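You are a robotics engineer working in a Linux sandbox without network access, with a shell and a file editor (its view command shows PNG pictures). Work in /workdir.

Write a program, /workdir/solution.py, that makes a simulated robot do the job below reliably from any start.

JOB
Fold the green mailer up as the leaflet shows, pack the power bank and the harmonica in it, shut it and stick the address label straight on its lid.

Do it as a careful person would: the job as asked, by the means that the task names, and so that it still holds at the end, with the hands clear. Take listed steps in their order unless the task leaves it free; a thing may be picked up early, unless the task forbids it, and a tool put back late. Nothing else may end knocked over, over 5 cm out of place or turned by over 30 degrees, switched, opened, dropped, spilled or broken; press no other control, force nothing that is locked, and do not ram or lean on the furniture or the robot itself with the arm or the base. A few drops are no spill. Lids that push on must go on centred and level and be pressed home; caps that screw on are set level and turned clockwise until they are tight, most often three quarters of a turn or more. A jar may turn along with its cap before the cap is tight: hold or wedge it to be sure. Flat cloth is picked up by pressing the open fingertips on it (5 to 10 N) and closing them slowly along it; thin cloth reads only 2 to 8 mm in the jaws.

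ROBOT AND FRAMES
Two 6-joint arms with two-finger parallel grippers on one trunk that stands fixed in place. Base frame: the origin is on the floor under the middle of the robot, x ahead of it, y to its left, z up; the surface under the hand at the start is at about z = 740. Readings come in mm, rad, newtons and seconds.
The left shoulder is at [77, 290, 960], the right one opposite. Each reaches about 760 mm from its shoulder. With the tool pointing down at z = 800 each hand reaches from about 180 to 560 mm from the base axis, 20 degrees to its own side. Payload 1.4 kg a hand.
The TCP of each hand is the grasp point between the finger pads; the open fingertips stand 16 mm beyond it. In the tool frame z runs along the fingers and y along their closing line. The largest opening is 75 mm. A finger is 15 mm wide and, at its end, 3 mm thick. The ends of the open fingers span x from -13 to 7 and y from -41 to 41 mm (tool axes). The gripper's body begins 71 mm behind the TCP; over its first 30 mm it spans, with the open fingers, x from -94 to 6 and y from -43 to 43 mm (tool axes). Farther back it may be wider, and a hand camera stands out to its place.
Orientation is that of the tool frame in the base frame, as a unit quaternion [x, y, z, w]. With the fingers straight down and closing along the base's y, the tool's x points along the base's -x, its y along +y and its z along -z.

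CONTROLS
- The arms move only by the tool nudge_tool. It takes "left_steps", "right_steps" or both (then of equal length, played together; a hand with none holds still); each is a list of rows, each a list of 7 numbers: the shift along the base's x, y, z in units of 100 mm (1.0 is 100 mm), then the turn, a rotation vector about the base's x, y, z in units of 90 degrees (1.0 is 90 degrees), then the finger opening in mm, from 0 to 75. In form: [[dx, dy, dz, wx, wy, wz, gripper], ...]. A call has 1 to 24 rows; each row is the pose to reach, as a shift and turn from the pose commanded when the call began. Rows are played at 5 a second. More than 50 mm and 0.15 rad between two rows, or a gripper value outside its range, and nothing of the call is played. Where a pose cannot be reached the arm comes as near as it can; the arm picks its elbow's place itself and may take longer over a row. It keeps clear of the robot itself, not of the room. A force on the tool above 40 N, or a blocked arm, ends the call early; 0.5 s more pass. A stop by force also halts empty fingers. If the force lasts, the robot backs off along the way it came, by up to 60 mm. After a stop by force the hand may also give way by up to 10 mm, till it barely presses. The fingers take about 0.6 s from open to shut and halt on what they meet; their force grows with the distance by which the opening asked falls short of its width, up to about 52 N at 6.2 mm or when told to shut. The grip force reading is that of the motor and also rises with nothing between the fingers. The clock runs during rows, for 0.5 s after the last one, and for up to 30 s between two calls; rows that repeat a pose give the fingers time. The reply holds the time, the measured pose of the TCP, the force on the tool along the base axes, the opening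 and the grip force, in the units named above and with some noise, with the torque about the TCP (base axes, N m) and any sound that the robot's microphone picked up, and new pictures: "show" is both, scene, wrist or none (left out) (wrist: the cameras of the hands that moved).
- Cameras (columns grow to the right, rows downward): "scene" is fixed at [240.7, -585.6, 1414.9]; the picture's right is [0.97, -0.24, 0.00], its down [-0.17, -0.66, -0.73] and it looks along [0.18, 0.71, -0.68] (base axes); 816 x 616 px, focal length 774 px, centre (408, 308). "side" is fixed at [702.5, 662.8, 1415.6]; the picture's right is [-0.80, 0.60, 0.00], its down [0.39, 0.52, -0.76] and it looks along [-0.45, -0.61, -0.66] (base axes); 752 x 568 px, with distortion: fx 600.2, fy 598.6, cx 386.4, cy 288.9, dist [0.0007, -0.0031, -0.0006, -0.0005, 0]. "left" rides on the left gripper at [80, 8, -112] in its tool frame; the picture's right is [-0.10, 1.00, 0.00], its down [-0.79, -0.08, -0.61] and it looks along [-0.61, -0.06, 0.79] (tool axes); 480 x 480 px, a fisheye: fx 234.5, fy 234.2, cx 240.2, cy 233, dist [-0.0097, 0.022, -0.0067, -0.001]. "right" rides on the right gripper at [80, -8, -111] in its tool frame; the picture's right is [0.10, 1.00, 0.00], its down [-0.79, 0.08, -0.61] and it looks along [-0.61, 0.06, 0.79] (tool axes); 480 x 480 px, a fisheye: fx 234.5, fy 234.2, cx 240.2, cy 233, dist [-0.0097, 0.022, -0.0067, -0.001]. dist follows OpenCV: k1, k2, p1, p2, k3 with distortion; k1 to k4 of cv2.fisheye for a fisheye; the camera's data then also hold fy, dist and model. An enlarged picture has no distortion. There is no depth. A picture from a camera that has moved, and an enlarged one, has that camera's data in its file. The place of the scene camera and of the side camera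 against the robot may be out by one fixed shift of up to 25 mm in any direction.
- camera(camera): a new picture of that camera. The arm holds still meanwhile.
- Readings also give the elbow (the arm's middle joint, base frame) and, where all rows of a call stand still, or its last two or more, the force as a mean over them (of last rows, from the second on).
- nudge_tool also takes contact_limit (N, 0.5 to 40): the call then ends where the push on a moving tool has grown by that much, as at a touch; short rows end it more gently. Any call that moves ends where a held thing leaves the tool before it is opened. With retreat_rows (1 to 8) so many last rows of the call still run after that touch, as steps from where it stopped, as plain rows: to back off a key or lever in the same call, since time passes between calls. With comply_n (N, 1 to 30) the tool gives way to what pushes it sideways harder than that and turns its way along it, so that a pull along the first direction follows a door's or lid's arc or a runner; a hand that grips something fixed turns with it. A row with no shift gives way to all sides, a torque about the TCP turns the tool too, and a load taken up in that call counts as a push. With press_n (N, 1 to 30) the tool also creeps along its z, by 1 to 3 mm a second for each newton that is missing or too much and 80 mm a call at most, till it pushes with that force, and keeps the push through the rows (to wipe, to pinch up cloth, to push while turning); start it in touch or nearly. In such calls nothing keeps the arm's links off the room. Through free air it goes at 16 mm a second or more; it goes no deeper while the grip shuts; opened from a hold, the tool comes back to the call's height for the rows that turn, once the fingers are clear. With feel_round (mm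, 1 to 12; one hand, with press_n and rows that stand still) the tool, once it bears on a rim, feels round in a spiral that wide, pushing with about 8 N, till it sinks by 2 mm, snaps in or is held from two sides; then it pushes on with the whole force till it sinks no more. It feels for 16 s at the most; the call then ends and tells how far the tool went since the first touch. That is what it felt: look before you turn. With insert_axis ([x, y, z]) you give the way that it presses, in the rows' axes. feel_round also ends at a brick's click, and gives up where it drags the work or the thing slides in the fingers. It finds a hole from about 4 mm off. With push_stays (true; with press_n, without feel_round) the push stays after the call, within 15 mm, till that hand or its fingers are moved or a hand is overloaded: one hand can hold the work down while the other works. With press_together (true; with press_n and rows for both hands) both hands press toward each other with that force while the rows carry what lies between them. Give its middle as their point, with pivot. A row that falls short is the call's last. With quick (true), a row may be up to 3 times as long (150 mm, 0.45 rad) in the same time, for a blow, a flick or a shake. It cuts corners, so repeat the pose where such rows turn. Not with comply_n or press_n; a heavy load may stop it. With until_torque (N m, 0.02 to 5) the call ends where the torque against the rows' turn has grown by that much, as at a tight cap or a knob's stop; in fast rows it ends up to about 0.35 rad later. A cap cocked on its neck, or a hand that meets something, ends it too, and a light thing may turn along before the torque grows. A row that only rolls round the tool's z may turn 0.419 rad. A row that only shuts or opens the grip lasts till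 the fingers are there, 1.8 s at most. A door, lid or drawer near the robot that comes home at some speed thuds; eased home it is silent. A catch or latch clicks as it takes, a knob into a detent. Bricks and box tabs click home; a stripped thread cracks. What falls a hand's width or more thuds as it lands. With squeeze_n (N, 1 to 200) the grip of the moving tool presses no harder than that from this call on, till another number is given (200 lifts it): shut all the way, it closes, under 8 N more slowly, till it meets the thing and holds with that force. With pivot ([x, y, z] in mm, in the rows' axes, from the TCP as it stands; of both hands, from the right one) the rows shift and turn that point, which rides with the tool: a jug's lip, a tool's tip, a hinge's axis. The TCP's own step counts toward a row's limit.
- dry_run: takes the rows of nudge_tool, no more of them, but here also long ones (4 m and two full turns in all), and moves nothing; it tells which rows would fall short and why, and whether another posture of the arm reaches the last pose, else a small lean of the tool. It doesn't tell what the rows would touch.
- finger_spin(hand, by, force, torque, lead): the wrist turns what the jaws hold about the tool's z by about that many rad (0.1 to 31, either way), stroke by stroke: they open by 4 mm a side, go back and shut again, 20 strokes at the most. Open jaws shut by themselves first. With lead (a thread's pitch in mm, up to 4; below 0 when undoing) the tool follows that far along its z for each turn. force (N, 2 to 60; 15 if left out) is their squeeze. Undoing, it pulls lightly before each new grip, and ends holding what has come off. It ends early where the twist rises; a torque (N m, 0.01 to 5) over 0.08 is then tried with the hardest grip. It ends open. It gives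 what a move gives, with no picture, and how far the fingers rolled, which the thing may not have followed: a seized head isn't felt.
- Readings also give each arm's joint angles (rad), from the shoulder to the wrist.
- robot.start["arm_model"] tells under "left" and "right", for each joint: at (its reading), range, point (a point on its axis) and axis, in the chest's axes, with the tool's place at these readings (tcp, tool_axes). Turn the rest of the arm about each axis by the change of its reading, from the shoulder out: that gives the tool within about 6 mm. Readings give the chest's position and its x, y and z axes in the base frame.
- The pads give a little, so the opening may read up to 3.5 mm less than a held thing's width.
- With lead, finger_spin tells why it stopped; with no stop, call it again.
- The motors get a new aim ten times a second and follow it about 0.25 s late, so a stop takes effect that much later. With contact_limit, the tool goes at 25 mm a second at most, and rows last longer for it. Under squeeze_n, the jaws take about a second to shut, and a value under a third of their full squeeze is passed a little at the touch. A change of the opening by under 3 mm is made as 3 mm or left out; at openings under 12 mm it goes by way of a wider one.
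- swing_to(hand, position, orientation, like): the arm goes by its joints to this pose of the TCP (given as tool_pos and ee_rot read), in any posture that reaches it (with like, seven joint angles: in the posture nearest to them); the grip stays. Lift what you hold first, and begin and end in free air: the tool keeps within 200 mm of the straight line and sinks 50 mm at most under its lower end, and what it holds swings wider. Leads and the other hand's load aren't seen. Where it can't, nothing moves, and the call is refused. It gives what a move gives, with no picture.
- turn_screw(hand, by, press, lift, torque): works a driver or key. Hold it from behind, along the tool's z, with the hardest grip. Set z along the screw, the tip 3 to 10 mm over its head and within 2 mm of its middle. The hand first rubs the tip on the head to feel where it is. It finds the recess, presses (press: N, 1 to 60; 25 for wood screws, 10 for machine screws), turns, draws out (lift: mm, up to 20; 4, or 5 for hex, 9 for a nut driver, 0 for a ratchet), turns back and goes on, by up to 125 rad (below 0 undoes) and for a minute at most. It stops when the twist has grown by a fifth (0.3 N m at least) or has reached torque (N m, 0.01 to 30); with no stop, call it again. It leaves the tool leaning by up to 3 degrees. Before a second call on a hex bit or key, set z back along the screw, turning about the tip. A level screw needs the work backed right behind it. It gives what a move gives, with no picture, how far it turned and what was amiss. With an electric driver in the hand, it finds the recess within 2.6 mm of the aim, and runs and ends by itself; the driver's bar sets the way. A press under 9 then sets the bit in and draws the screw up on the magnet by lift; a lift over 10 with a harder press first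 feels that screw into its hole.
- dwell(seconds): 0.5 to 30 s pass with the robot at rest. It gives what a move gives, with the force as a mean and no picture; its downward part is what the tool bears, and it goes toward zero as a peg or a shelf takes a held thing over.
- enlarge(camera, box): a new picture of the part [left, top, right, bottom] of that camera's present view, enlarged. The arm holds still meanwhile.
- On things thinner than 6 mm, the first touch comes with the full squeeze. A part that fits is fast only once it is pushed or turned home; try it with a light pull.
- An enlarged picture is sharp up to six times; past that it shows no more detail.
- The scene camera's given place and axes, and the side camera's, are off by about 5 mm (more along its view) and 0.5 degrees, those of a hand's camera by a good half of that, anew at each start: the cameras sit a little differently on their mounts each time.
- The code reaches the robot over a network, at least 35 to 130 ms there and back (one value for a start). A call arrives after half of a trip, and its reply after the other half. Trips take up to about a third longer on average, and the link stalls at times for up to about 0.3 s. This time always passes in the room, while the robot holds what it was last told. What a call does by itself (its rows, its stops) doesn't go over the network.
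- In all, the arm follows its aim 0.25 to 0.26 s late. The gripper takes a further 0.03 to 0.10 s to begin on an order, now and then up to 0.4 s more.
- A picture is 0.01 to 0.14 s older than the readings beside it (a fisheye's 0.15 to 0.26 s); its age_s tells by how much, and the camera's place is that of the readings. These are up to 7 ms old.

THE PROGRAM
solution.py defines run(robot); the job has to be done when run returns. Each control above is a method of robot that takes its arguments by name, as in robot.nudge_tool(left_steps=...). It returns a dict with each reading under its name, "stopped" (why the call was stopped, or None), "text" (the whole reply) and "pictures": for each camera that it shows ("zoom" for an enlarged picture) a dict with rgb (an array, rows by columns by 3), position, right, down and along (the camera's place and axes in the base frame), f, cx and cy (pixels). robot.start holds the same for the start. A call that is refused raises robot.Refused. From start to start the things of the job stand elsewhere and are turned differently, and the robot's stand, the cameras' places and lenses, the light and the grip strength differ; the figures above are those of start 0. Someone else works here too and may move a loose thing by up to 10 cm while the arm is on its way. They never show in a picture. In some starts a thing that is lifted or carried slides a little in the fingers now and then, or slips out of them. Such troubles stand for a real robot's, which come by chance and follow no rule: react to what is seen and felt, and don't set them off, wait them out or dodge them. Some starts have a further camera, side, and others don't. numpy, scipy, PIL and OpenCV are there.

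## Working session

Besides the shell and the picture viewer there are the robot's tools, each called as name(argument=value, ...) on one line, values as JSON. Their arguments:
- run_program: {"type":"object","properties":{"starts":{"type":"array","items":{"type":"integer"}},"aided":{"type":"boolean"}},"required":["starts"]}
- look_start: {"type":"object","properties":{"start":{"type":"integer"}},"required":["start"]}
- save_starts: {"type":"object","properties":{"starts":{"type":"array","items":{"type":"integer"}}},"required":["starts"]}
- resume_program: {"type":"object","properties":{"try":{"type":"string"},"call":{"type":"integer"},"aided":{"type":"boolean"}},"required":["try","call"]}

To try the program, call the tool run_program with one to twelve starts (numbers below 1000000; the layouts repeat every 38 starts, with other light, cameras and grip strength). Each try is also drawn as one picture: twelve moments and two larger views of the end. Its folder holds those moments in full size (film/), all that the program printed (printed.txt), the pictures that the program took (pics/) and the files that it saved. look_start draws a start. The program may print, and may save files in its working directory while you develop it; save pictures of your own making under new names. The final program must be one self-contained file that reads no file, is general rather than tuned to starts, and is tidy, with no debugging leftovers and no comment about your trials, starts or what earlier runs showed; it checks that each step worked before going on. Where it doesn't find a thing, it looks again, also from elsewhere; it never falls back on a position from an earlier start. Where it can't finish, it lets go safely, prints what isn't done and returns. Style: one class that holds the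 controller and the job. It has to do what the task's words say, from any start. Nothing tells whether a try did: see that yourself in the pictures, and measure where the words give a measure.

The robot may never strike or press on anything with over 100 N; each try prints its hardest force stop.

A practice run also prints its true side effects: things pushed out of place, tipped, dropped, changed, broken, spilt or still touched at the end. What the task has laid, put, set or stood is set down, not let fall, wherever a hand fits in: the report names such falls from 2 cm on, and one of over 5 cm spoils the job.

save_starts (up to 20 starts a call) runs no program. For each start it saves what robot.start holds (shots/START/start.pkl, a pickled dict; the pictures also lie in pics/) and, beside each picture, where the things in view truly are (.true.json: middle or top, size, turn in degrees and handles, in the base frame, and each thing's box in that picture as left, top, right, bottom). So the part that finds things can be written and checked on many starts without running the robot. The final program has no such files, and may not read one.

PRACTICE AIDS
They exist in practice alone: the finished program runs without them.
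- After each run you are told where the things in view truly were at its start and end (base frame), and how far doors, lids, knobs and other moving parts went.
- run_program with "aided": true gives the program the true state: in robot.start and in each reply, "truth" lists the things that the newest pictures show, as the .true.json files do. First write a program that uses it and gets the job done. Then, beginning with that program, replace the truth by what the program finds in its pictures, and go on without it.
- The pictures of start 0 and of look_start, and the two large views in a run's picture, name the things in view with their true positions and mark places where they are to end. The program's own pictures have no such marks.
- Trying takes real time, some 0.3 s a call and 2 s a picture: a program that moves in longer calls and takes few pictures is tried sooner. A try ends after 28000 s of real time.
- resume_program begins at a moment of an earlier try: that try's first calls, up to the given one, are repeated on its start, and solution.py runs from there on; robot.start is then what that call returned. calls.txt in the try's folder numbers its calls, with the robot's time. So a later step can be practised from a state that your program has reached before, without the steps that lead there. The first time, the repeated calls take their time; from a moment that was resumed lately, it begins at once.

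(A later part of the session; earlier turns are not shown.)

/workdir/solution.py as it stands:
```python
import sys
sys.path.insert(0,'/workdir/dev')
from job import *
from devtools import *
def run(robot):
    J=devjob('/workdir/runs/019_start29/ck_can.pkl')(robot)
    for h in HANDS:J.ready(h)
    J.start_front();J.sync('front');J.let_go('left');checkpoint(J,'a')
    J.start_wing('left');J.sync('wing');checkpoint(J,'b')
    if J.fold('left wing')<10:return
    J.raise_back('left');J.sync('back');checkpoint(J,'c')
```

```bash
cd /workdir; cat dev/core.py
```

```text
"""Folds the green mailer, packs it, shuts it and labels it."""
import cv2
import numpy as np
from scipy.ndimage import map_coordinates
from scipy.spatial.transform import Rotation

LOG = []
HANDS = ("left", "right")
DEG = np.pi / 180
UP = np.array([0.0, 0.0, 1.0])
TABLE = 740.0
CARD = 3.0
JOINTS = [0, 1, 3, 4, 5, 6]
TIP = np.array([1.0, 0.0, 16.0])

# An arm's errors: joint zeros, backlash, sag, shift and turn of its foot, shift and turn of its camera.
ARM_MEAN = np.r_[0, 0, 0.7, 0, 0, 0, 0.15, 0.1, 0.03, 0.15, 0.13, 0.18, 0.05, -0.27, 0.85, 0.35,
                 0, 0, -1.5, 0, -0.75, 0, np.zeros(6)]
ARM_SPREAD = np.r_[0.6, 1, 1, 3.5, 2, 2.5, [0.04] * 6, 0.04, 0.08, 0.25, 0.25,
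                   14, 8, 5, 0.7, 0.6, 0.3, 3, 3, 3, 0.25, 0.25, 0.25]
FRICTION = np.array([0.33, 1.35, 0.9, 1.15, 1.05, 0.88]) * DEG
STIFFNESS = np.array([80.0, 80.0, 80.0, 10.0, 10.0, 10.0]) * 1000


def mirrored(points):
    return [(-x, y) for x, y in points[::-1]]


def blank_panels():
    """The flat blank: name -> (parent, point on the hinge, hinge axis, outline, numbers of the cut edges)."""
    notch = [(5, -108.7), (8.7, -112.5), (10, -117.8), (99.9, -117.8), (99.9, -58.9)]
    tuck = [(88, 231.2), (88, 266), (84.3, 275.7), (78, 282.6), (67, 286.3)]
    panels = {
        "base": (None, (0, 0), (1, 0), [(103.3, -58.9), (103.3, 58.9), (-103.3, 58.9), (-103.3, -58.9)], []),
        "front": ("base", (0, -58.9), (-1, 0), mirrored(notch) + [(0, -107.5)] + notch, [1, 8]),
        "back": ("base", (0, 58.9), (1, 0), [(99.9, 58.9), (99.9, 116.7), (-99.9, 116.7), (-99.9, 58.9)], []),
        "lid": ("back", (0, 116.7), (1, 0), [(92.1, 116.7), (92.1, 231.2), (-92.1, 231.2), (-92.1, 116.7)], []),
        "tuck": ("lid", (0, 231.2), (1, 0), tuck + mirrored(tuck), range(9)),
    }
    ear = [(99.9, 62.7), (153, 62.7), (156.2, 66), (156.2, 99.7), (132, 113.6), (99.9, 116.1)]
    wing = [(92.1, 120), (101, 122.7), (112.6, 129.8), (123.2, 140), (133.4, 154.2), (142.1, 170.5),
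            (142.1, 209.8), (92.1, 227.8)]
    sides = {
        "front ear": ("front", 99.9, [(x, -y) for x, y in ear[::-1]], range(5)),
        "back ear": ("back", 99.9, ear, range(5)),
        "outer": ("base", 103.3, [(103.3, -61), (161.2, -61), (161.2, 61), (103.3, 61)], [0, 2]),
        "top": ("outer", 161.2, [(161.2, -57.3), (168.1, -57), (168.1, 57), (161.2, 57.3)], []),
        "inner": ("top", 168.1, [(168.1, -57), (226.1, -53.7), (226.1, 53.7), (168.1, 57)], range(3)),
        "wing": ("lid", 92.1, wing, range(7)),
    }
    for side, sign in (("right", 1), ("left", -1)):
        for name, (parent, x, outline, cut) in sides.items():
            parent = f"{side} {parent}" if parent in sides else parent
            if sign < 0:
                outline, cut = mirrored(outline), [len(outline) - 2 - k for k in cut]
            panels[f"{side} {name}"] = (parent, (sign * x, 0), (0, -sign), outline, cut)
    return {name: (parent, np.array([*point, 0.0]), np.array([*axis, 0.0]), np.array(outline, float), list(cut))
            for name, (parent, point, axis, outline, cut) in panels.items()}


PANELS = blank_panels()
NAMES = list(PANELS)
ARM_AT = {"left": slice(0, 28), "right": slice(28, 56)}
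BOX_AT = slice(56, 59)
FOLD_AT = {name: 58 + k for k, name in enumerate(NAMES) if k}
STATES = 58 + len(NAMES)


class Unfinished(Exception):
    """A step that could not be done."""


def unit(v):
    v = np.asarray(v, float)
    return v / np.maximum(np.linalg.norm(v, axis=-1, keepdims=True), 1e-12)


def skew(v):
    return np.array([[0, -v[2], v[1]], [v[2], 0, -v[0]], [-v[1], v[0], 0]])


def turn(vector):
    angle = np.sqrt(np.dot(vector, vector))
    if angle < 1e-12:
        return np.eye(3)
    k = skew(np.asarray(vector) / angle)
    return np.eye(3) + np.sin(angle) * k + (1 - np.cos(angle)) * k @ k


def turn_of(matrix):
    return cv2.Rodrigues(np.ascontiguousarray(matrix))[0].ravel()


def frame(position=(0, 0, 0), axes=np.eye(3)):
    t = np.eye(4)
    t[:3, :3], t[:3, 3] = axes, position
    return t


def hinge(point, vector):
    r = turn(vector)
    return frame(point - r @ point, r)


def inverse(t):
    return frame(-t[:3, :3].T @ t[:3, 3], t[:3, :3].T)


def apply(t, points):
    return np.asarray(points, float) @ t[:3, :3].T + t[:3, 3]


def blend(a, b, share):
    """The pose that lies the given share of the way from a to b."""
    return frame(a[:3, 3] + share * (b[:3, 3] - a[:3, 3]), turn(share * turn_of(b[:3, :3] @ a[:3, :3].T)) @ a[:3, :3])


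def hold_at(point, heading, lean_x=0.0, lean_y=0.0):
    """A fingertip pose: the camera side faces the heading, and the wrist leans toward +x and +y (degrees)."""
    c, s = np.cos(heading * DEG), np.sin(heading * DEG)
    down = np.array([[c, s, 0], [s, -c, 0], [0, 0, -1.0]])
    return frame(point, turn(np.array([-lean_y, lean_x, 0]) * DEG) @ down)


def project(lens, local):
    """Pixels (centres at whole numbers) of points given in the camera's axes."""
    x, y, z = local[..., 0], local[..., 1], local[..., 2]
    if lens.get("model") == "fisheye":
        radius = np.hypot(x, y) + 1e-9
        angle = np.arctan2(radius, z)
        scale = angle * np.polyval([*lens["dist"][::-1], 1], angle ** 2) / radius
    else:
        scale = 1 / np.maximum(z, 1e-3)
    return np.stack([lens["cx"] + lens["f"] * scale * x, lens["cy"] + lens.get("fy", lens["f"]) * scale * y], -1) - 0.5


def sample(image, pixels):
    return map_coordinates(image, [pixels[..., 1], pixels[..., 0]], order=1, mode="constant", cval=np.nan)


def inside(outline, points):
    a, b = outline, np.roll(outline, -1, 0)
    x, y = points[..., 0, None], points[..., 1, None]
    rise = np.where(b[:, 1] == a[:, 1], 1e-9, b[:, 1] - a[:, 1])
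    crossed = ((a[:, 1] > y) != (b[:, 1] > y)) & (x < a[:, 0] + (y - a[:, 1]) * (b[:, 0] - a[:, 0]) / rise)
    return crossed.sum(-1) % 2 == 1


def hand_balls(opening):
    """Balls (x, y, z, radius) that cover a gripper, its wrist and its camera, in the fingertips' frame."""
    balls = []
    for depth in (2, 7, 13, 20, 28, 36, 45, 54, 62):
        back = np.interp(depth, [0, 7, 29, 50, 63, 70], [-6, -12, -32, -52, -72, -95])
        half = np.interp(depth, [0, 6, 26, 70], [2.5, 3, 7, 27]) / 2
        for x in np.linspace(back + half, 6 - half, int((6 - back) / max(2 * half, 8)) + 2):
            balls += [(x, side * (opening / 2 + half), -depth, half) for side in (-1, 1)]
    wide = max(46, opening / 2 + 27) - 10
    balls += [(x, y, -depth, 10) for x in np.linspace(-85, -4, 6) for y in np.linspace(-wide, wide, 7) for depth in (81, 95)]
    balls += [(-45, 0, -depth, 31) for depth in (125, 150, 175)]
    balls += [(x, 0, -136, 8) for x in range(-5, 75, 13)] + [(85, 0, -136, 23)]
    return np.array(balls)


def panel_gaps(frames, name, balls):
    """How far each ball is from a panel."""
    local, a = apply(inverse(frames[name]), balls[:, :3]), PANELS[name][3]
    side = np.roll(a, -1, 0) - a
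    offset = local[:, None, :2] - a
    share = np.clip((offset * side).sum(2) / (side ** 2).sum(1), 0, 1)
    beside = np.linalg.norm(offset - share[..., None] * side, axis=2).min(1) * ~inside(a, local[:, :2])
    return np.hypot(beside, np.maximum(abs(local[:, 2]) - CARD / 2, 0)) - balls[:, 3]


class MailerJob:
    """The controller of both arms, the estimate of arms and mailer, and the steps of the job."""

    def __init__(self, robot):
        self.robot = robot
        self.reply = robot.start
        self.model, self.joints, self.command, self.aim, self.way = {}, {}, {}, {}, {}
        self.lag, self.lag_spread, self.grip, self.goal, self.mount = {}, {}, {}, {}, {}
        chest = np.array(robot.start["chest position"])
        for hand in HANDS:
            m = robot.start["arm_model"][hand]
            axes = Rotation.from_matrix(np.array(m["tool_axes"]).T).as_matrix()
            self.model[hand] = dict(at=np.array(m["at"])[JOINTS], range=np.array(m["range"])[JOINTS],
                                    point=np.array(m["point"])[JOINTS] + chest, axis=unit(m["axis"])[JOINTS],
                                    tool=frame(np.array(m["tcp"]) + chest, axes))
            self.way[hand] = np.zeros(6)
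            self.lag[hand] = np.stack([np.zeros(6), FRICTION], 1)
            self.lag_spread[hand] = np.array([np.diag([0.3 * f, 0.3 * f]) ** 2 for f in FRICTION])
            self.grip[hand] = robot.start[f"{hand}_opening"]
        self.state = np.r_[ARM_MEAN, ARM_MEAN, np.zeros(STATES - 56)]
        self.spread = np.diag(np.r_[ARM_SPREAD, ARM_SPREAD, 30, 30, 8, np.full(STATES - 59, 0.05)] ** 2)
        self.note(robot.start)
        for hand in HANDS:
            self.command[hand], self.aim[hand] = self.read_tool(hand), self.joints[hand]
            self.goal[hand] = self.tip(hand)

    # ---- the arms

    def chain(self, hand, q):
        """The tool's pose at these joint angles, and each joint's point and axis."""
        m, t = self.model[hand], np.eye(4)
        points, axes = np.empty((6, 3)), np.empty((6, 3))
        for j in range(6):
            points[j], axes[j] = apply(t, m["point"][j]), t[:3, :3] @ m["axis"][j]
            t = t @ hinge(m["point"][j], m["axis"][j] * (q[j] - m["at"][j]))
        return t @ m["tool"], points, axes

    def solve(self, hand, pose, seed, margin=0.0):
        """Joint angles for a tool pose, and how far they miss it."""
        q, limits = np.array(seed, float), self.model[hand]["range"]
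        weight = np.array([1, 1, 1, 100, 100, 100.0])
        for _ in range(40):
            t, points, axes = self.chain(hand, q)
            error = np.r_[pose[:3, 3] - t[:3, 3], turn_of(pose[:3, :3] @ t[:3, :3].T)] * weight
            if np.linalg.norm(error) < 0.02:
                break
            jacobian = np.vstack([np.cross(axes, t[:3, 3] - points).T, axes.T]) * weight[:, None]
            step = np.linalg.solve(jacobian.T @ jacobian + 9 * np.eye(6), jacobian.T @ error)
            step *= min(1, 0.4 / max(abs(step).max(), 1e-9))
            q = np.clip(q + step, limits[:, 0] + margin, limits[:, 1] - margin)
        return q, np.linalg.norm(error)

    def weight_torques(self, hand, q):
        tool, points, axes = self.chain(hand, q)
        places = np.array([(points[1] + points[2]) / 2, (points[2] + points[3]) / 2, points[4],
                           apply(tool, [-44, 0, -120])])
        weights = np.outer([1.2, 1.0, 0.7, 0.7], -9.81 * UP)
        return np.array([np.cross(places[j:] - points[j + 1], weights[j:]).sum(0) @ axes[j + 1]
                         for j in range(4)]) / 1000

    def joint_errors(self, hand, q, way, state):
        c = state[ARM_AT[hand]]
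        return (c[:6] - c[6:12] * way + np.r_[0, c[12:16] * self.weight_torques(hand, q), 0]) * DEG

    def foot(self, hand, state):
        c = state[ARM_AT[hand]]
        return frame(c[16:19]) @ hinge(self.model[hand]["point"][0], c[19:22] * DEG)

    def correction(self, hand, q, way, state):
        """What takes a pose as read to where it truly is."""
        true = self.chain(hand, q + self.joint_errors(hand, q, way, state))[0]
        return self.foot(hand, state) @ true @ inverse(self.chain(hand, q)[0])

    def read_tool(self, hand):
        return frame(self.reply[f"{hand}_tool_pos"], Rotation.from_quat(self.reply[f"{hand}_ee_rot"]).as_matrix())

    def tip(self, hand):
        """The true pose of the fingertips' end."""
        fix = self.correction(hand, self.joints[hand], self.way[hand], self.state)
        return fix @ self.read_tool(hand) @ frame(TIP)

    def motors_for(self, hand, tip, seed):
        """The joint readings at which the fingertips truly have this pose, and by how much they miss it."""
        errors = self.joint_errors(hand, seed, 0, self.state)
        tool = inverse(self.foot(hand, self.state)) @ tip @ frame(-TIP)
        q, miss = self.solve(hand, tool, seed + errors, margin=-0.1)
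        q = q - self.joint_errors(hand, q - errors, 0, self.state)
        limits = self.model[hand]["range"]
        beyond = np.maximum(np.maximum(limits[:, 0] + 0.03 - q, q - limits[:, 1] + 0.03), 0)
        return q, miss + 200 * beyond.sum()

    def arm_balls(self, hand, q, opening):
        """Balls that cover the hand and the forearm at these joint readings."""
        tool, points, _ = self.chain(hand, q + self.joint_errors(hand, q, 0, self.state))
        foot, balls = self.foot(hand, self.state), hand_balls(opening)
        balls[:, :3] = apply(foot @ tool @ frame(TIP), balls[:, :3])
        links = [points[4] + s * (points[3] - points[4]) for s in (0, 0.5)]
        links += [points[3] + s * (points[2] - points[3]) for s in np.linspace(0, 1, 7)]
        return np.vstack([balls, np.c_[apply(foot, links), np.full(len(links), 45.0)]])

    def note(self, reply):
        if "left_tool_pos" in reply:
            self.reply = reply
            for hand in HANDS:
                self.joints[hand] = np.array(reply[f"{hand}_joint angles"])[JOINTS]
        return reply

    def learn_lag(self, hand):
        """Updates how far each joint rests behind its aim, from a move through free air."""
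        for j in np.nonzero(abs(self.way[hand]) > 0.99)[0]:
            row = np.array([1, self.way[hand][j]])
            spread = self.lag_spread[hand][j] + np.diag([0.08, 0.04]) ** 2 * FRICTION[j] ** 2
            gain = spread @ row / (row @ spread @ row + (0.15 * FRICTION[j]) ** 2)
            surprise = self.aim[hand][j] - self.joints[hand][j] - row @ self.lag[hand][j]
            self.lag[hand][j] += gain * np.clip(surprise, -FRICTION[j], FRICTION[j])
            self.lag_spread[hand][j] = spread - np.outer(gain, row @ spread)

    def aims(self, hand, track):
        """The motors' aims and ways along a track of (fingertip pose, opening, push), with friction made up for."""
        q, way, result = self.joints[hand], self.way[hand], []
        limits = self.model[hand]["range"]
        for pose, opening, push in track:
            new, miss = self.motors_for(hand, pose, q)
            if miss > 8:
                raise Unfinished(f"the {hand} hand cannot reach {np.round(pose[:3, 3])}")
            way = np.clip(way + (new - q) / (0.1 * DEG), -1, 1)
            q = new
            aim = q + self.lag[hand][:, 0] + (self.lag[hand][:, 1] + self.state[ARM_AT[hand]][6:12] * DEG) * way
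            if push is not None:
                tool, points, axes = self.chain(hand, q)
                aim = aim + np.cross(axes, apply(tool, TIP) - points) @ push / STIFFNESS
            result.append((np.clip(aim, limits[:, 0] + 0.01, limits[:, 1] - 0.01), way, opening))
        return result

    def play(self, tracks, free=True, rest=1, **options):
        """Plays tracks of equal length for one or both hands."""
        hands = list(tracks)
        planned = {hand: self.aims(hand, tracks[hand]) for hand in hands}
        rows, last = [], {hand: self.aim[hand] for hand in hands}
        for k in range(len(planned[hands[0]])):
            parts = 1
            for hand in hands:
                a, b = self.chain(hand, last[hand])[0], self.chain(hand, planned[hand][k][0])[0]
                parts = max(parts, np.linalg.norm(b[:3, 3] - a[:3, 3]) / 42,
                            np.linalg.norm(turn_of(b[:3, :3] @ a[:3, :3].T)) / 0.13)
            for share in np.linspace(0, 1, int(np.ceil(parts)) + 1)[1:]:
                rows.append({hand: (last[hand] + share * (planned[hand][k][0] - last[hand]), *planned[hand][k][1:])
                             for hand in hands})
            last = {hand: planned[hand][k][0] for hand in hands}
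        rows += rows[-1:] * rest
        for first in range(0, len(rows), 24):
            if not self.send(rows[first:first + 24], options):
                return False
        for hand in hands:
            self.goal[hand] = tracks[hand][-1][0]
            if free:
                self.learn_lag(hand)
        return True

    def send(self, rows, options):
        steps = {}
        for hand in rows[0]:
            start, steps[f"{hand}_steps"] = self.command[hand], []
            for row in rows:
                pose = self.chain(hand, row[hand][0])[0]
                step = np.r_[(pose[:3, 3] - start[:3, 3]) / 100, turn_of(pose[:3, :3] @ start[:3, :3].T) / (np.pi / 2)]
                steps[f"{hand}_steps"].append([*map(float, step), float(row[hand][2])])
        reply = self.note(self.robot.nudge_tool(**steps, **options))
        for hand in rows[0]:
            self.aim[hand], self.way[hand], self.grip[hand] = rows[-1][hand]
            self.command[hand] = self.chain(hand, self.aim[hand])[0]
        LOG.append({h: (self.aim[h].copy(), self.joints[h].copy(), reply[h + "_contact_force"], reply[h + "_ft_torque"]) for h in HANDS})
        if reply["stopped"] or "out of reach" in reply["text"]:
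            print("NOTE", reply["t"], [line[:150] for line in reply["text"].split("\n") if "row" in line])
            for hand in rows[0]:
                self.command[hand], self.aim[hand] = self.read_tool(hand), self.joints[hand]
                self.goal[hand] = self.tip(hand)
            return False
        return True

    def track(self, hand, poses, step, opening=None, push=None):
        """Even steps from the hand's last goal through the given poses."""
        opening = self.grip[hand] if opening is None else opening
        result, last = [], self.goal[hand]
        for pose in poses:
            count = max(np.linalg.norm(pose[:3, 3] - last[:3, 3]) / step,
                        np.linalg.norm(turn_of(pose[:3, :3] @ last[:3, :3].T)) / min(0.12, step / 100), 1)
            result += [(blend(last, pose, s), opening, push) for s in np.linspace(0, 1, int(np.ceil(count)) + 1)[1:]]
            last = pose
        return result

    def move(self, hand, *poses, step=25.0, opening=None, push=None, free=True, rest=1, **options):
        return self.play({hand: self.track(hand, poses, step, opening, push)}, free and push is None, rest, **options)

    def settle(self, hand, within=1.0):
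        """Corrects what is left of the way to the goal."""
        for _ in range(3):
            if np.linalg.norm(self.tip(hand)[:3, 3] - self.goal[hand][:3, 3]) < within:
                break
            self.move(hand, self.goal[hand])

    def swing(self, hand, tip):
        """Goes to a pose in free air by the joints, which also makes the commanded pose known."""
        q, _ = self.motors_for(hand, tip, self.joints[hand])
        pose = self.chain(hand, q)[0]
        before = self.joints[hand]
        self.note(self.robot.swing_to(hand=hand, position=pose[:3, 3].tolist(), like=np.insert(q, 2, 0).tolist(),
                                      orientation=Rotation.from_matrix(pose[:3, :3]).as_quat().tolist()))
        self.command[hand], self.aim[hand], self.goal[hand] = pose, q, tip
        self.way[hand] = np.clip((self.joints[hand] - before) / (0.1 * DEG), -1, 1)

    # ---- pictures

    def view_of(self, hand, picture):
        rgb = picture["rgb"].astype(np.float32)
        axes = Rotation.from_matrix(np.stack([picture["right"], picture["down"], picture["along"]], 1)).as_matrix()
        soft = cv2.GaussianBlur(rgb, (0, 0), 0.7)
        red, green, blue = cv2.split(soft)
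        return dict(hand=hand, lens={k: v for k, v in picture.items() if k != "rgb"}, rgb=rgb,
                    read=frame(picture["position"], axes), joints=self.joints[hand], way=self.way[hand],
                    green=green - red, light=soft.mean(2),
                    card=((green - red > 0.2 * (green + red + 10)) & (green > 0.95 * blue)).astype(np.float32))

    def look(self, hand):
        return self.view_of(hand, self.robot.camera(camera=hand)["pictures"][hand])

    def camera_pose(self, view, state):
        c = state[ARM_AT[view["hand"]]]
        fix = self.correction(view["hand"], view["joints"], view["way"], state)
        return fix @ view["read"] @ frame(c[22:25], turn(c[25:] * DEG))

    def camera_slopes(self, view, state):
        """How the camera shifts and turns (world axes) with each of its arm's errors."""
        hand, camera = view["hand"], self.camera_pose(view, state)
        _, points, axes = self.chain(hand, view["joints"] + self.joint_errors(hand, view["joints"], view["way"], state))
        place = camera[:3, 3]
        joints = np.vstack([np.cross(axes, place - apply(self.foot(hand, state), points)).T, axes.T]) * DEG
        foot = np.block([[np.eye(3), -skew(place - points[0]) * DEG], [np.zeros((3, 3)), np.eye(3) * DEG]])
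        mount = np.kron(np.diag([1, DEG]), camera[:3, :3])
        return np.hstack([joints, -joints * view["way"], joints[:, 1:5] * self.weight_torques(hand, view["joints"]),
                          foot, mount])

    # ---- the mailer's model

    def box(self, state=None):
        """The mailer's frame: under the middle of its base, x to its right side, y toward its lid."""
        x, y, yaw = (self.state if state is None else state)[BOX_AT]
        return frame([x, y, TABLE], turn(yaw * DEG * UP))

    def fold(self, name):
        return self.state[FOLD_AT[name]]

    def panel_frames(self, state):
        frames = {"base": self.box(state) @ frame(UP * CARD / 2)}
        for name, (parent, point, axis, _, _) in PANELS.items():
            if parent:
                frames[name] = frames[parent] @ hinge(point, axis * state[FOLD_AT[name]] * DEG)
        return frames

    def edge_points(self, frames, eye):
        """Points on the rims of the faces that the eye sees: place, outward direction, edge direction, panel."""
        result = []
        for k, (name, (_, _, _, outline, cut)) in enumerate(PANELS.items()):
            t = frames[name]
            face = np.sign(apply(inverse(t), eye)[2]) * CARD / 2
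            for e in cut:
                a, b = outline[e], outline[e + 1]
                length = np.linalg.norm(b - a)
                if length < 8:
                    continue
                count, along = max(1, int((length - 4) / 5)), (b - a) / length
                for s in 2 + (length - 4) * (np.arange(count) + 0.5) / count:
                    result.append(np.r_[apply(t, [*(a + s * along), face]), t[:3, :2] @ [along[1], -along[0]],
                                        t[:3, :2] @ along, k])
        result = np.array(result)
        return result[:, :3], result[:, 3:6], result[:, 6:9], result[:, 9].astype(int)

    def hidden(self, frames, eye, points, owners):
        result = np.zeros(len(points), bool)
        for k, name in enumerate(NAMES):
            back = inverse(frames[name])
            a, b = apply(back, eye), apply(back, points)
            share = a[2] / np.where(a[2] == b[:, 2], 1e-9, a[2] - b[:, 2])
            near = (share > 0) & (share < 1) & (owners != k)
            result[near] |= inside(PANELS[name][3], (a + share[near, None] * (b[near] - a))[:, :2])
        return result

    def find_edges(self, view, camera, frames, reach):
        """Seeks the mailer's edges within reach (pixels) of where they are expected."""
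        eye, back = camera[:3, 3], inverse(camera)
        points, outward, along, owners = self.edge_points(frames, eye)
        pixel = project(view["lens"], apply(back, points))
        tangent = unit(project(view["lens"], apply(back, points + along)) - pixel)
        normal = np.stack([tangent[:, 1], -tangent[:, 0]], 1)
        normal *= np.sign(((project(view["lens"], apply(back, points + outward)) - pixel) * normal).sum(1))[:, None]
        offsets = np.arange(-reach - 1, reach + 1.01, 0.5)
        profile = sample(view["green"], pixel[:, None] + offsets[:, None] * normal[:, None])
        drop = np.nan_to_num(profile[:, :-2] - profile[:, 2:])
        best = np.argmax(drop[:, 1:-1] * (1 - 0.3 * abs(offsets[2:-2]) / reach), 1) + 1
        a, b, c = (drop[np.arange(len(points)), best + k] for k in (-1, 0, 1))
        offset = offsets[best + 1] + 0.5 * np.clip(0.5 * (a - c) / np.minimum(a - 2 * b + c, -1e-6), -1, 1) - 0.2
        found = pixel + offset[:, None] * normal
        good = (b > 7) & (b >= np.maximum(a, c)) & (sample(view["card"], found - 2.5 * normal) > 0.5)
        good &= sample(view["light"], found + 3 * normal) > 45
        good &= ~self.hidden(frames, eye, points, owners)
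        good &= ~self.hidden(frames, eye, points + 3 * outward, owners) & ~self.covered(frames, points + 3 * outward, owners)
        return points[good], owners[good], found[good], normal[good]

    def covered(self, frames, points, owners):
        result = np.zeros(len(points), bool)
        for k, name in enumerate(NAMES):
            local = apply(inverse(frames[name]), points)
            result |= (owners != k) & (abs(local[:, 2]) < 3) & inside(PANELS[name][3], local[:, :2])
        return result

    def point_slopes(self, frames, points, owners):
        """How points of the panels move with the mailer's place and folds."""
        slopes = np.zeros((len(points), 3, STATES))
        slopes[:, 0, 56] = slopes[:, 1, 57] = 1
        slopes[:, :, 58] = np.cross(UP, points - frames["base"][:3, 3]) * DEG
        for k in np.unique(owners):
            name, mine = NAMES[k], owners == k
            while name != "base":
                parent, point, axis, _, _ = PANELS[name]
                t = frames[name]
                slopes[mine, :, FOLD_AT[name]] = np.cross(t[:3, :3] @ axis, points[mine] - apply(t, point)) * DEG
                name = parent
        return slopes

    def absorb(self, view, reaches=(8, 5, 3, 2.5, 2.5)):
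        """Fits the estimate of the arm and the mailer to a picture. Returns the number of edge points that fit."""
        prior = np.r_[self.state, np.zeros(6)]
        information = np.zeros((STATES + 6, STATES + 6))
        information[:STATES, :STATES] = np.linalg.inv(self.spread)
        information[STATES:, STATES:] = np.diag(1 / np.array([0.5, 0.5, 0.5, 0.1 * DEG, 0.1 * DEG, 0.1 * DEG]) ** 2)
        x = prior.copy()

        def camera_at(x):
            camera = self.camera_pose(view, x)
            return frame(camera[:3, 3] + x[-6:-3], turn(x[-3:]) @ camera[:3, :3])

        for reach in reaches:
            frames = self.panel_frames(x)
            points, owners, found, normal = self.find_edges(view, camera_at(x), frames, reach)
            if len(points) < 8:
                return 0
            flat = np.array([apply(inverse(frames[NAMES[k]]), p) for p, k in zip(points, owners)])
            for _ in range(3):
                frames, camera = self.panel_frames(x), camera_at(x)
                stack = np.array([frames[name] for name in NAMES])[owners]
                points = np.einsum("nij,nj->ni", stack[:, :3, :3], flat) + stack[:, :3, 3]
                misses = [((project(view["lens"], apply(inverse(camera), points + d)) - found) * normal).sum(1)
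                          for d in np.vstack([np.zeros(3), np.eye(3) * 0.1])]
                miss, pull = misses[0], (np.array(misses[1:]) - misses[0]).T / 0.1
                by_camera = -np.hstack([pull, np.cross(points - camera[:3, 3], pull)])
                slopes = np.hstack([np.einsum("ni,nis->ns", pull, self.point_slopes(frames, points, owners)), by_camera])
                slopes[:, ARM_AT[view["hand"]]] = by_camera @ self.camera_slopes(view, x)
                weight = 1 / (1 + (miss / max(0.5, reach / 5)) ** 2) / max(0.7, reach / 5) ** 2
                total = information + (slopes.T * weight) @ slopes
                x -= np.linalg.solve(total, (slopes.T * weight) @ miss + information @ (x - prior))
        self.state, self.spread = x[:STATES], np.linalg.inv(total)[:STATES, :STATES]
        view["camera"], view["edges"] = camera_at(x), (found, miss, owners)
        return int((abs(miss) < 1).sum())
```

```bash
cd /workdir; cat dev/job.py; cat dev/devtools.py
```

```text
from core import *
import core

SIDE = {"left": -1, "right": 1}
OTHER = {"left": "right", "right": "left"}
CREASE = 1.2


def rest_after(most):
    """The angle to which a crease springs back from the furthest that it has been folded."""
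    return max(0.0, 0.6 * (most - 13))


def between(angle, table):
    """Interpolates the rows (angle, values...) of a table."""
    table = np.array(table, float)
    return np.array([np.interp(angle, table[:, 0], column) for column in table[:, 1:].T])


class Job(MailerJob):

    def prepare(self):
        self.most = dict.fromkeys(NAMES, 0.0)
        self.load = dict.fromkeys(HANDS, 0.0)
        self.busy = ()

    # ---- touching the mailer

    def at(self, hand, point, heading, lean_x=0.0, lean_y=0.0):
        """A fingertip pose given in the mailer's frame as for the right hand, and mirrored for the left."""
        side = SIDE[hand]
        return self.box() @ hold_at(np.multiply(point, [side, 1, 1]), heading if side > 0 else -180 - heading,
                                    side * lean_x, lean_y)

    def toward(self, hand, vector):
        return self.box()[:3, :3] @ np.multiply(vector, [SIDE[hand], 1, 1])

    def local(self, hand, point=None):
        point = self.tip(hand)[:3, 3] if point is None else point
        return apply(inverse(self.box()), point) * [SIDE[hand], 1, 1]

    def folded(self, angles):
        state = self.state.copy()
        for name, angle in angles.items():
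            state[FOLD_AT[name]] = angle
        return self.panel_frames(state)

    def creased(self, name, angle):
        self.most[name] = max(self.most[name], angle)
        self.state[FOLD_AT[name]] = rest_after(self.most[name])

    def ready(self, hand):
        """Takes the hand up and out to its side of the mailer."""
        self.move(hand, self.at(hand, (235, -40, 140), -80, 15, -15), opening=0, step=35)

    def press(self, hand, pose, force):
        """Sets the shut fingers down at a pose and bears on it."""
        self.move(hand, frame(UP * 8) @ pose, opening=0, step=15)
        self.settle(hand, 1.5)
        self.play({hand: self.track(hand, [pose], 3, push=-2 * UP) + [(pose, 0, -f * UP) for f in (4, force / 2, force)]}, False)
        self.load[hand] = force

    def ease(self, hand, *poses, step=12):
        """Takes the push off the hand where it is, then goes on through the poses."""
        here = self.goal[hand] = self.tip(hand)
        rows = [(here, self.grip[hand], -self.load[hand] * share * UP) for share in (0.5, 0.15, 0)]
        self.load[hand] = 0
        self.play({hand: rows + self.track(hand, poses, step)}, False)

    def hold(self, hand, point, attitude, force=18, over=75):
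        pose = self.at(hand, (*point, CARD), *attitude)
        self.move(hand, frame(UP * over) @ pose, opening=0)
        self.press(hand, pose, force)

    def let_go(self, hand, over=75):
        self.ease(hand, frame(UP * 15) @ self.tip(hand), frame(UP * over) @ self.goal[hand])
        self.ready(hand)

    def lift(self, hand, edge, inward, radius, attitude, angle, radial, moment, opening=0):
        """Raises a flap that lies on the table by the friction of a fingertip on its edge."""
        inward, edge = np.array([*inward, 0.0]), np.array([*edge, 0.0])
        holder, shift = OTHER[hand], frame([0, opening / 2 * SIDE[hand], 0])

        def pose(point, t=0):
            return self.at(hand, point, *between(t, attitude)) @ shift

        def finger():
            return self.local(hand, (self.tip(hand) @ inverse(shift))[:3, 3])

        self.move(hand, pose(edge - 7 * inward + 70 * UP), opening=opening)
        self.move(hand, pose(edge - 7 * inward + 8 * UP), step=15)
        self.settle(hand, 1.5)
        self.move(hand, pose(edge - 7 * inward - UP), step=3, push=-4 * UP, rest=0)
        self.play({hand: [(pose(edge - inward - UP), opening, self.toward(hand, radial * k * inward - 4 * UP))
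                          for k in (0.3, 0.6, 1)]}, False)
        start = finger()
        self.trace("loaded", hand, start)
        pivot = edge + ((start - edge) @ inward + radius) * inward + UP
        reached = 0.0
        while reached < angle - 3:
            rows = []
            for t in np.linspace(reached, min(reached + 16, angle), 5)[1:]:
                out = np.sin(t * DEG) * UP - np.cos(t * DEG) * inward
                on = np.cos(t * DEG) * UP + np.sin(t * DEG) * inward
                rows.append((pose(pivot + radius * out, t), opening,
                             self.toward(hand, min(t / 15, 1) * moment / radius * on - radial * out)))
            self.play({hand: rows}, False, rest=0)
            arm = finger() - pivot
            before, reached = reached, np.arctan2(arm[2], -arm @ inward) / DEG
            self.trace("lifting", hand, arm, reached)
            if np.hypot(arm[2], arm @ inward) < radius - 9 or reached < before + 1:
                break
        here = finger()
        self.ease(hand, pose(here - 12 * inward + 14 * UP, reached), pose(here - 25 * inward + 45 * UP, reached), step=6)
        return reached

    def sweep(self, hand, name, on, spot, last, attitude, bent=None, extra=1.5, clear=14):
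        """Folds a crease to an angle by pushing on the outside of a panel, and lets it spring back."""
        _, point, axis, outline, _ = PANELS[name]
        moment = CREASE * np.ptp(outline @ axis[:2])
        rest = self.fold(name)

        def row(angle, pushing=0.0, back=0.0):
            frames = self.folded({name: angle, **(bent or {})})
            place = apply(frames[on], [spot[0] * SIDE[hand], spot[1], -5])
            way = np.cross(frames[name][:3, :3] @ axis, place - apply(frames[name], point))
            pose = self.at(hand, self.local(hand, place), *between(angle, attitude)) @ frame([0, 0, -back])
            pose[2, 3] = max(pose[2, 3], TABLE + 5)
            return pose, 0, pushing * way / (way @ way)

        def strain(angle):
            return moment * np.clip((angle - rest) / max(self.most[name] - rest, 15), 0, 1)

        first = rest - clear
        self.move(hand, row(first, back=60)[0], opening=0)
        self.move(hand, row(first)[0], step=12)
        rows = [row(angle, strain(angle)) for angle in np.linspace(first, last, int((last - first) / 5))]
        self.play({hand: rows + [row(last, extra * moment)] * 3}, False, rest=4)
        self.trace("swept", hand, name)
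        self.creased(name, last)
        rest = self.fold(name)
        self.play({hand: [row(angle, strain(angle)) for angle in np.linspace(last, rest - clear, 12)]
                   + [row(rest - clear, back=back) for back in (15, 35, 60)]}, False)

    def trace(self, *what):
        pass

    # ---- the steps

    def start_front(self, hand="right", radial=10, opening=30):
        self.hold(OTHER[hand], (45, 40), (0, 18, 0), 22)
        self.move(hand, self.at(hand, (150, -125, 110), -40))
        angle = self.lift(hand, (45, -117.8), (0, 1), 59, [(0, 0, 0, -6), (80, 0, 5, -10)], 70, radial, 240, opening)
        self.creased("front", angle)
        self.move(hand, self.at(hand, (150, -125, 110), -40))
        self.ready(hand)

    def start_wing(self, hand):
        self.hold(OTHER[hand], (15, 180), (-60, 18, -25), 12)
        angle = self.lift(hand, (142.1, 186), (-1, 0), 50, [(0, -90, -2, -30), (60, -90, 12, -30)], 52, 6, 130)
        self.creased(f"{hand} wing", angle)
        self.let_go(OTHER[hand])

    def raise_back(self, hand):
        holder, wing = OTHER[hand], f"{hand} wing"
        attitude = [(0, -90, 50, -25), (90, -90, 50, -18), (170, -90, 40, 0)]
        self.hold(holder, (75, -35), (-40, 30, -10), 15)
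        self.sweep(hand, "back", wing, (122, 190), 95, attitude, extra=1, clear=5)
        self.let_go(holder)
        self.hold(holder, (195, 0), (-90, 20, -10), 20)
        self.sweep(hand, "back", wing, (112, 190), 172, attitude, clear=8)
        self.ready(hand)
        self.let_go(holder)
import pickle,numpy as np,os,glob
np.set_printoptions(suppress=True,linewidth=200,precision=1,floatmode='fixed')
def truth(reply): return {t['name']:t for t in reply.get('truth',[])}
class Counter:
    def __init__(s,robot,n=0): s._r=robot;s.n=n;s.Refused=robot.Refused;s.start=robot.start;s.last=robot.start
    def __getattr__(s,name):
        f=getattr(s._r,name)
        def g(**k):
            r=f(**k);s.n+=1;s.last=r;return r
        return g
def dev(J,n=0): J.robot=Counter(J.robot,n)
def checkpoint(J,name):
    d={k:v for k,v in J.__dict__.items() if k!='robot' and not callable(v)}
    pickle.dump((J.robot.n,d),open(f'ck_{name}.pkl','wb'));print('checkpoint',name,'call',J.robot.n)
def restore(cls,robot,path):
    n,d=pickle.load(open(path,'rb'));J=cls.__new__(cls);J.__dict__.update(d);J.robot=Counter(robot,n);return J
SHORT={'front wall':'front','back wall':'back','tuck flap':'tuck'}
def folds(reply):
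    out={}
    for t in reply.get('truth',[]):
        if 'now' in t:
            n=t['name'][13:];n=SHORT.get(n,n).replace(' wall top',' top').replace(' wall','').replace('lid wing','wing');out[n]=t['now']
    return out
def show(J,tag=''):
    r=J.robot.last;T=truth(r);b=T.get('green mailer',{})
    print(tag,f"#{J.robot.n}",b.get('centre'),b.get('yaw'),b.get('tilt'),{k.replace('right ','R').replace('left ','L'):v for k,v in folds(r).items() if abs(v)>0.5})
def snap(J,cam='side',size=330,at=(0,20,30)):
    from core import project,apply
    c=J.fixed[cam];P=apply(J.box(),at)-c['position']
    loc=np.array([P@c['right'],P@c['down'],P@c['along']]);u=project({k:v for k,v in c.items() if k!='model'},loc);w=size/2*c['f']/loc[2]
    H,W=c['shape']
    b=[int(max(0,u[0]-w*1.32)),int(max(0,u[1]-w)),int(min(W,u[0]+w*1.32)),int(min(H,u[1]+w))]
    return J.robot.enlarge(camera=cam,box=b)
def fixed(J,start):
    st=pickle.load(open(f'/workdir/shots/{start}/start.pkl','rb'))
    J.fixed={k:{**{a:b for a,b in p.items() if a!='rgb'},'shape':p['rgb'].shape[:2]} for k,p in st['pictures'].items()}
def where(J,h):
    from core import inverse
    t=inverse(J.box())@J.tip(h);g=inverse(J.box())@J.goal[h]
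    return f"{h[0]} tip {t[:3,3]} goal {g[:3,3]} F {J.box()[:3,:3].T@np.array(J.reply[h+'_contact_force'])}"
def handsnap(J,h,point,size=50):
    from core import project,apply,inverse
    if h not in J.mount:
        v=J.look(h);J.mount[h]=(inverse(J.read_tool(h))@v['read'],v['lens'])
    m,lens=J.mount[h]
    cam=J.camera_pose(dict(hand=h,joints=J.joints[h],way=J.way[h],read=J.read_tool(h)@m),J.state)
    loc=apply(inverse(cam),point);u=project(lens,loc);w=size/2*lens['f']/np.linalg.norm(loc)
    return J.robot.enlarge(camera=h,box=[int(max(0,u[0]-w)),int(max(0,u[1]-w)),int(min(480,u[0]+w)),int(min(480,u[1]+w))])
def F3(J,names):
    f=folds(J.reply);return ' '.join(f"{f.get(n,np.nan):.1f}" for n in names)
def devjob(path):
    import job
    class D(job.Job):
        def trace(s,tag,hand,*a):
            f={k.replace('right ','R').replace('left ','L'):round(v) for k,v in folds(s.reply).items() if abs(v)>1.5}
            print(f'#{s.robot.n}',tag,*[np.round(x,1) if not isinstance(x,str) else x for x in a],'err',s.local(hand)-s.local(hand,s.goal[hand][:3,3]),str(f).replace("'",""))
        def sync(s,tag=''):
            """aided: take the truth as the estimate"""
            T=truth(s.reply);b=T['green mailer'];old=s.state[56:59].copy()
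            A=[];
            fr=s.folded({})
            for n,t in T.items():
                if 'pivot' in t:
                    k=list(folds({'truth':[t]}))[0];s.state[job.FOLD_AT[k]]=t['now']
                    if job.PANELS[k][0]=='base':A.append((job.PANELS[k][1][:2],t['pivot'][:2]))
            yaw=b['yaw']
            if len(A)>=2:
                a=np.array([x for x,_ in A]+[[0,0]]);c=np.array([x for _,x in A]+[b['centre'][:2]]);a-=a.mean(0);c-=c.mean(0)
                y2=np.degrees(np.arctan2((a[:,0]*c[:,1]-a[:,1]*c[:,0]).sum(),(a*c).sum()));yaw=np.clip(y2,yaw-.5,yaw+.5)
            s.state[56:59]=[*b['centre'][:2],yaw];show(s,tag)
    def make(robot):
        J=restore(D,robot,path)
        if not hasattr(J,'most'):J.prepare()
        return J
    return make
```

View /workdir/start0/pics/000_scene.png

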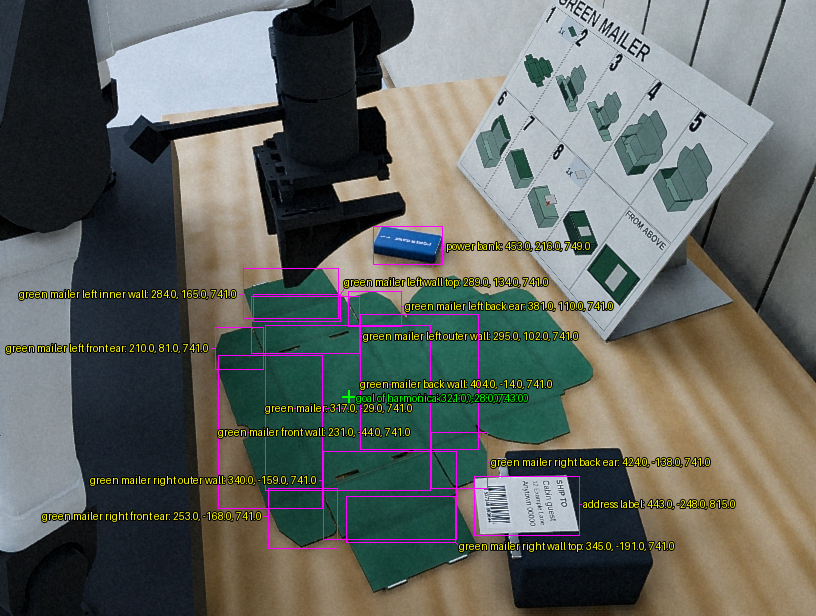

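```bash
cd /workdir; ls runs; ls runs/004_start0/pics; cat dev/mock.py dev/m1.py; cat runs/018_start29/solution.py; cat runs/018_start29/printed.txt | head -60
```

```text
003_start0
004_start0
005_start0
006_start0
007_start22
007_start28
008_start28
009_start28
010_start28
011_start29
012_start29
013_start29
014_start29
015_start29
016_start29
017_start29
018_start29
019_start29
020_start29
000_left.json
000_left.png
000_right.json
000_right.png
000_scene.json
000_scene.png
000_side.json
000_side.png
001_zoom.json
001_zoom.png
002_zoom.json
002_zoom.png
003_zoom.json
003_zoom.png
004_zoom.json
004_zoom.png
005_zoom.json
005_zoom.png
006_zoom.json
006_zoom.png
007_zoom.json
007_zoom.png
008_zoom.json
008_zoom.png
009_zoom.json
009_zoom.png
010_zoom.json
010_zoom.png
011_zoom.json
011_zoom.png
012_zoom.json
012_zoom.png
013_zoom.json
013_zoom.png
014_zoom.json
014_zoom.png
015_zoom.json
015_zoom.png
import sys,pickle,inspect
sys.path.insert(0,'/workdir/dev')
from job import *
from devtools import *
class Mock(Job):
    def __init__(s,x=420,y=0,yaw=-90,quiet=False):
        class Rb: start=pickle.load(open('/workdir/shots/29/start.pkl','rb'))
        Job.__init__(s,Rb);s.prepare();s.state[BOX_AT]=[x,y,yaw];s.q={};s.quiet=quiet;s.seen={}
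        s.poses={}
        for h in HANDS:
            s.goal[h]=s.at(h,(235,-40,140),-80,15,-15);s.joints[h]=s.motors_for(h,s.goal[h],s.joints[h])[0];s.grip[h]=0
    def tip(s,h):return s.goal.get(h,np.eye(4))
    def folded(s,angles):
        s.anim=dict(angles);return Job.folded(s,angles)
    def at(s,*a,**k):
        p=Job.at(s,*a,**k)
        if getattr(s,'anim',None):s.poses[np.round(p[:3,3]).tobytes()]=s.anim;s.anim=None
        return p
    def settle(s,*a):pass
    def dwell(s,*a):pass
    def play(s,tracks,free=True,rest=1,**o):
        st=[f for f in inspect.stack()[1:8] if f.filename.endswith('job.py')]
        tag='/'.join(f'{f.function}:{f.lineno}' for f in st[::-1][:2])
        worst={}
        def rec(k,v,info):
            if v<worst.get(k,(1e9,))[0]:worst[k]=(v,info)
        for k in range(len(list(tracks.values())[0])):
            for h,tr in tracks.items():
                pose,op,push=tr[k]
                q,miss=s.motors_for(h,pose,s.joints[h]);s.joints[h]=q;s.goal[h]=pose;s.grip[h]=op
                lim=s.model[h]['range'];m=np.minimum(q-lim[:,0],lim[:,1]-q)/DEG
                here=np.round(s.local(h,pose[:3,3])).astype(int).tolist()
                rec('reach',-miss+1 if miss>1 else 99,(h[0],here));rec('J%d'%(m.argmin()+1),m.min(),(h[0],here))
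                if push is not None:
                    t,p,a=s.chain(h,q);aim=q+np.cross(a,apply(t,TIP)-p)@push/STIFFNESS
                    rec('offset',100-np.linalg.norm(s.chain(h,aim)[0][:3,3]-t[:3,3]),(h[0],here))
                    m=np.minimum(aim-lim[:,0],lim[:,1]-aim)/DEG;rec('J%d'%(m.argmin()+1),m.min(),(h[0],here))
            fr=Job.folded(s,s.poses.get(np.round(pose[:3,3]).tobytes(),{}))
            B={h:s.arm_balls(h,s.joints[h],s.grip[h]) for h in HANDS}
            for h in HANDS:
                b=B[h];d=apply(inverse(s.goal[h]),b[:,:3]);far=d[:,2]<-22;b=b[far];d=d[far]
                for n in NAMES:
                    g=panel_gaps(fr,n,b);i=g.argmin();rec(h[0]+':'+n,g[i],(np.round(d[i]).astype(int).tolist(),here))
                rec(h[0]+':table',(b[:,2]-b[:,3]).min()-TABLE,here)
                near=b[b[:,2]-b[:,3]<905];rec(h[0]+':platform',(near[:,0]-near[:,3]).min()-160 if len(near) else 99,here)
            a,b=B['left'],B['right'];g=np.linalg.norm(a[:,None,:3]-b[None,:,:3],axis=2)-a[:,None,3]-b[None,:,3]
            rec('arms',g.min()-20,here)
        for k,(v,info) in worst.items():
            key=(tag.split(':')[0],k)
            if v<5 and v<s.seen.get(key,99)-2:s.seen[key]=v;print(' ',tag,k,round(v),str(info).replace(' ',''))
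        return True
from mock import *
for x in(335,410):
    print(x);J=Mock(x);J.start_front();J.let_go('left');J.start_wing('left');J.raise_back('left')
import sys,pickle,copy
sys.path.insert(0,'/workdir/dev')
from core import *
from devtools import *
def run(robot):
    J=restore(MailerJob,robot,'/workdir/runs/011_start29/ck_can.pkl')
    B=J.box();P=lambda *a,**k:B@hold_at(*a,**k);R=B[:3,:3];N=['right front ear']
    H=lambda z:P([-40,-65,z],180,-35,0)
    J.move('left',H(40),H(10),opening=70);J.move('left',H(3),step=4,push=-18*UP)
    W=lambda x,z,l=-3:P([x,-85,z],-90,l,0)
    w=lambda:(inverse(B)@J.tip('right'))[:3,3]
    J.move('right',W(163,150),W(163,30),opening=0);J.move('right',W(163,8),step=8);J.settle('right')
    f=6
    J.move('right',W(163,-1),step=3,push=-4*UP)
    J.move('right',W(156,-1),push=R@[-f,0,-4],rest=2);print(w())
    last=0
    for a in(10,30,60):
        tr=[(W(100+57*np.cos(t*DEG),1+57*np.sin(t*DEG),-3+t/4),0,R@[-f*np.cos(t*DEG),0,-f*np.sin(t*DEG)]) for t in np.arange(last,a+.1,2.5)[1:]]
        J.play({'right':tr},False);last=a
        print(a,w(),F3(J,N))
    J.move('right',W(w()[0]+25,w()[2]+15,10),step=5,rest=3);J.move('right',W(180,60,20));show(J,'released')
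    if folds(J.reply)[N[0]]<10:return
    checkpoint(J,'a')
    A=lambda t,r=46:W(100+r*np.cos(t*DEG)+4*np.sin(t*DEG),1.5+r*np.sin(t*DEG)-4*np.cos(t*DEG),35)
    for top,wait in((90,0),(90,0),(90,20),(120,0),(150,0),(180,0),(180,20)):
        a0=max(folds(J.reply)[N[0]]-12,12)
        J.move('right',A(a0,80),A(a0),step=15)
        J.move('right',*[A(t) for t in np.arange(a0,top+1,5)],step=5,free=False)
        for k in range(2):
            e=top-folds(J.reply)[N[0]]
            if abs(e)>4:J.move('right',A(top),push=R@np.array([-np.sin(top*DEG),0,np.cos(top*DEG)])*min(e/6,2)*(k+1))
        if wait:J.robot.dwell(seconds=wait)
        print(top,wait,where(J,'right'),F3(J,N))
        J.move('right',*[A(t) for t in np.arange(top,top*.4,-10)],A(top*.4,80),step=12,rest=2,free=False);print('released',F3(J,N))
    J.robot.dwell(seconds=20);J.move('right',J.goal['right']);show(J,'later')
    checkpoint(J,'b')
[156.9 -82.0  -0.2]
10 [154.6 -82.8   9.5] 10.2
30 [148.9 -82.6  26.2] 29.4
60 [129.1 -82.1  47.2] 61.4
released #51 [406.0, -3.0, 741.0] -78.0 0 {'Rfront ear': 27.8}
checkpoint a call 51
90 0 r tip [103.9 -85.2  45.9] goal [103.4 -85.0  47.6] F [ 3.7  7.8 -4.1] 91.0
released 45.0
90 0 r tip [106.2 -85.0  46.3] goal [105.6 -85.0  47.3] F [ 3.5  8.3 -2.9] 88.3
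released 46.7
90 20 r tip [105.4 -85.9  45.7] goal [104.2 -85.0  47.5] F [ 2.7  5.8 -2.6] 89.1
released 52.6
120 0 r tip [ 80.7 -83.9  43.7] goal [ 80.0 -85.0  43.1] F [ 1.9 -0.8  4.1] 119.3
released 61.1
150 0 r tip [ 63.1 -85.6  27.9] goal [ 62.2 -85.0  28.0] F [1.7 0.5 2.0] 147.4
released 79.2
180 0 r tip [ 56.5 -86.1   9.2] goal [ 54.0 -85.0   5.5] F [ 3.8  1.5 10.7] 172.0
released 97.6
180 20 r tip [ 56.3 -84.9   9.5] goal [ 54.0 -85.0   5.5] F [3.5 2.2 9.8] 172.0
released 103.8
later #81 [406.0, -4.0, 741.0] -78.0 0 {'Rfront ear': 103.8}
checkpoint b call 81
```

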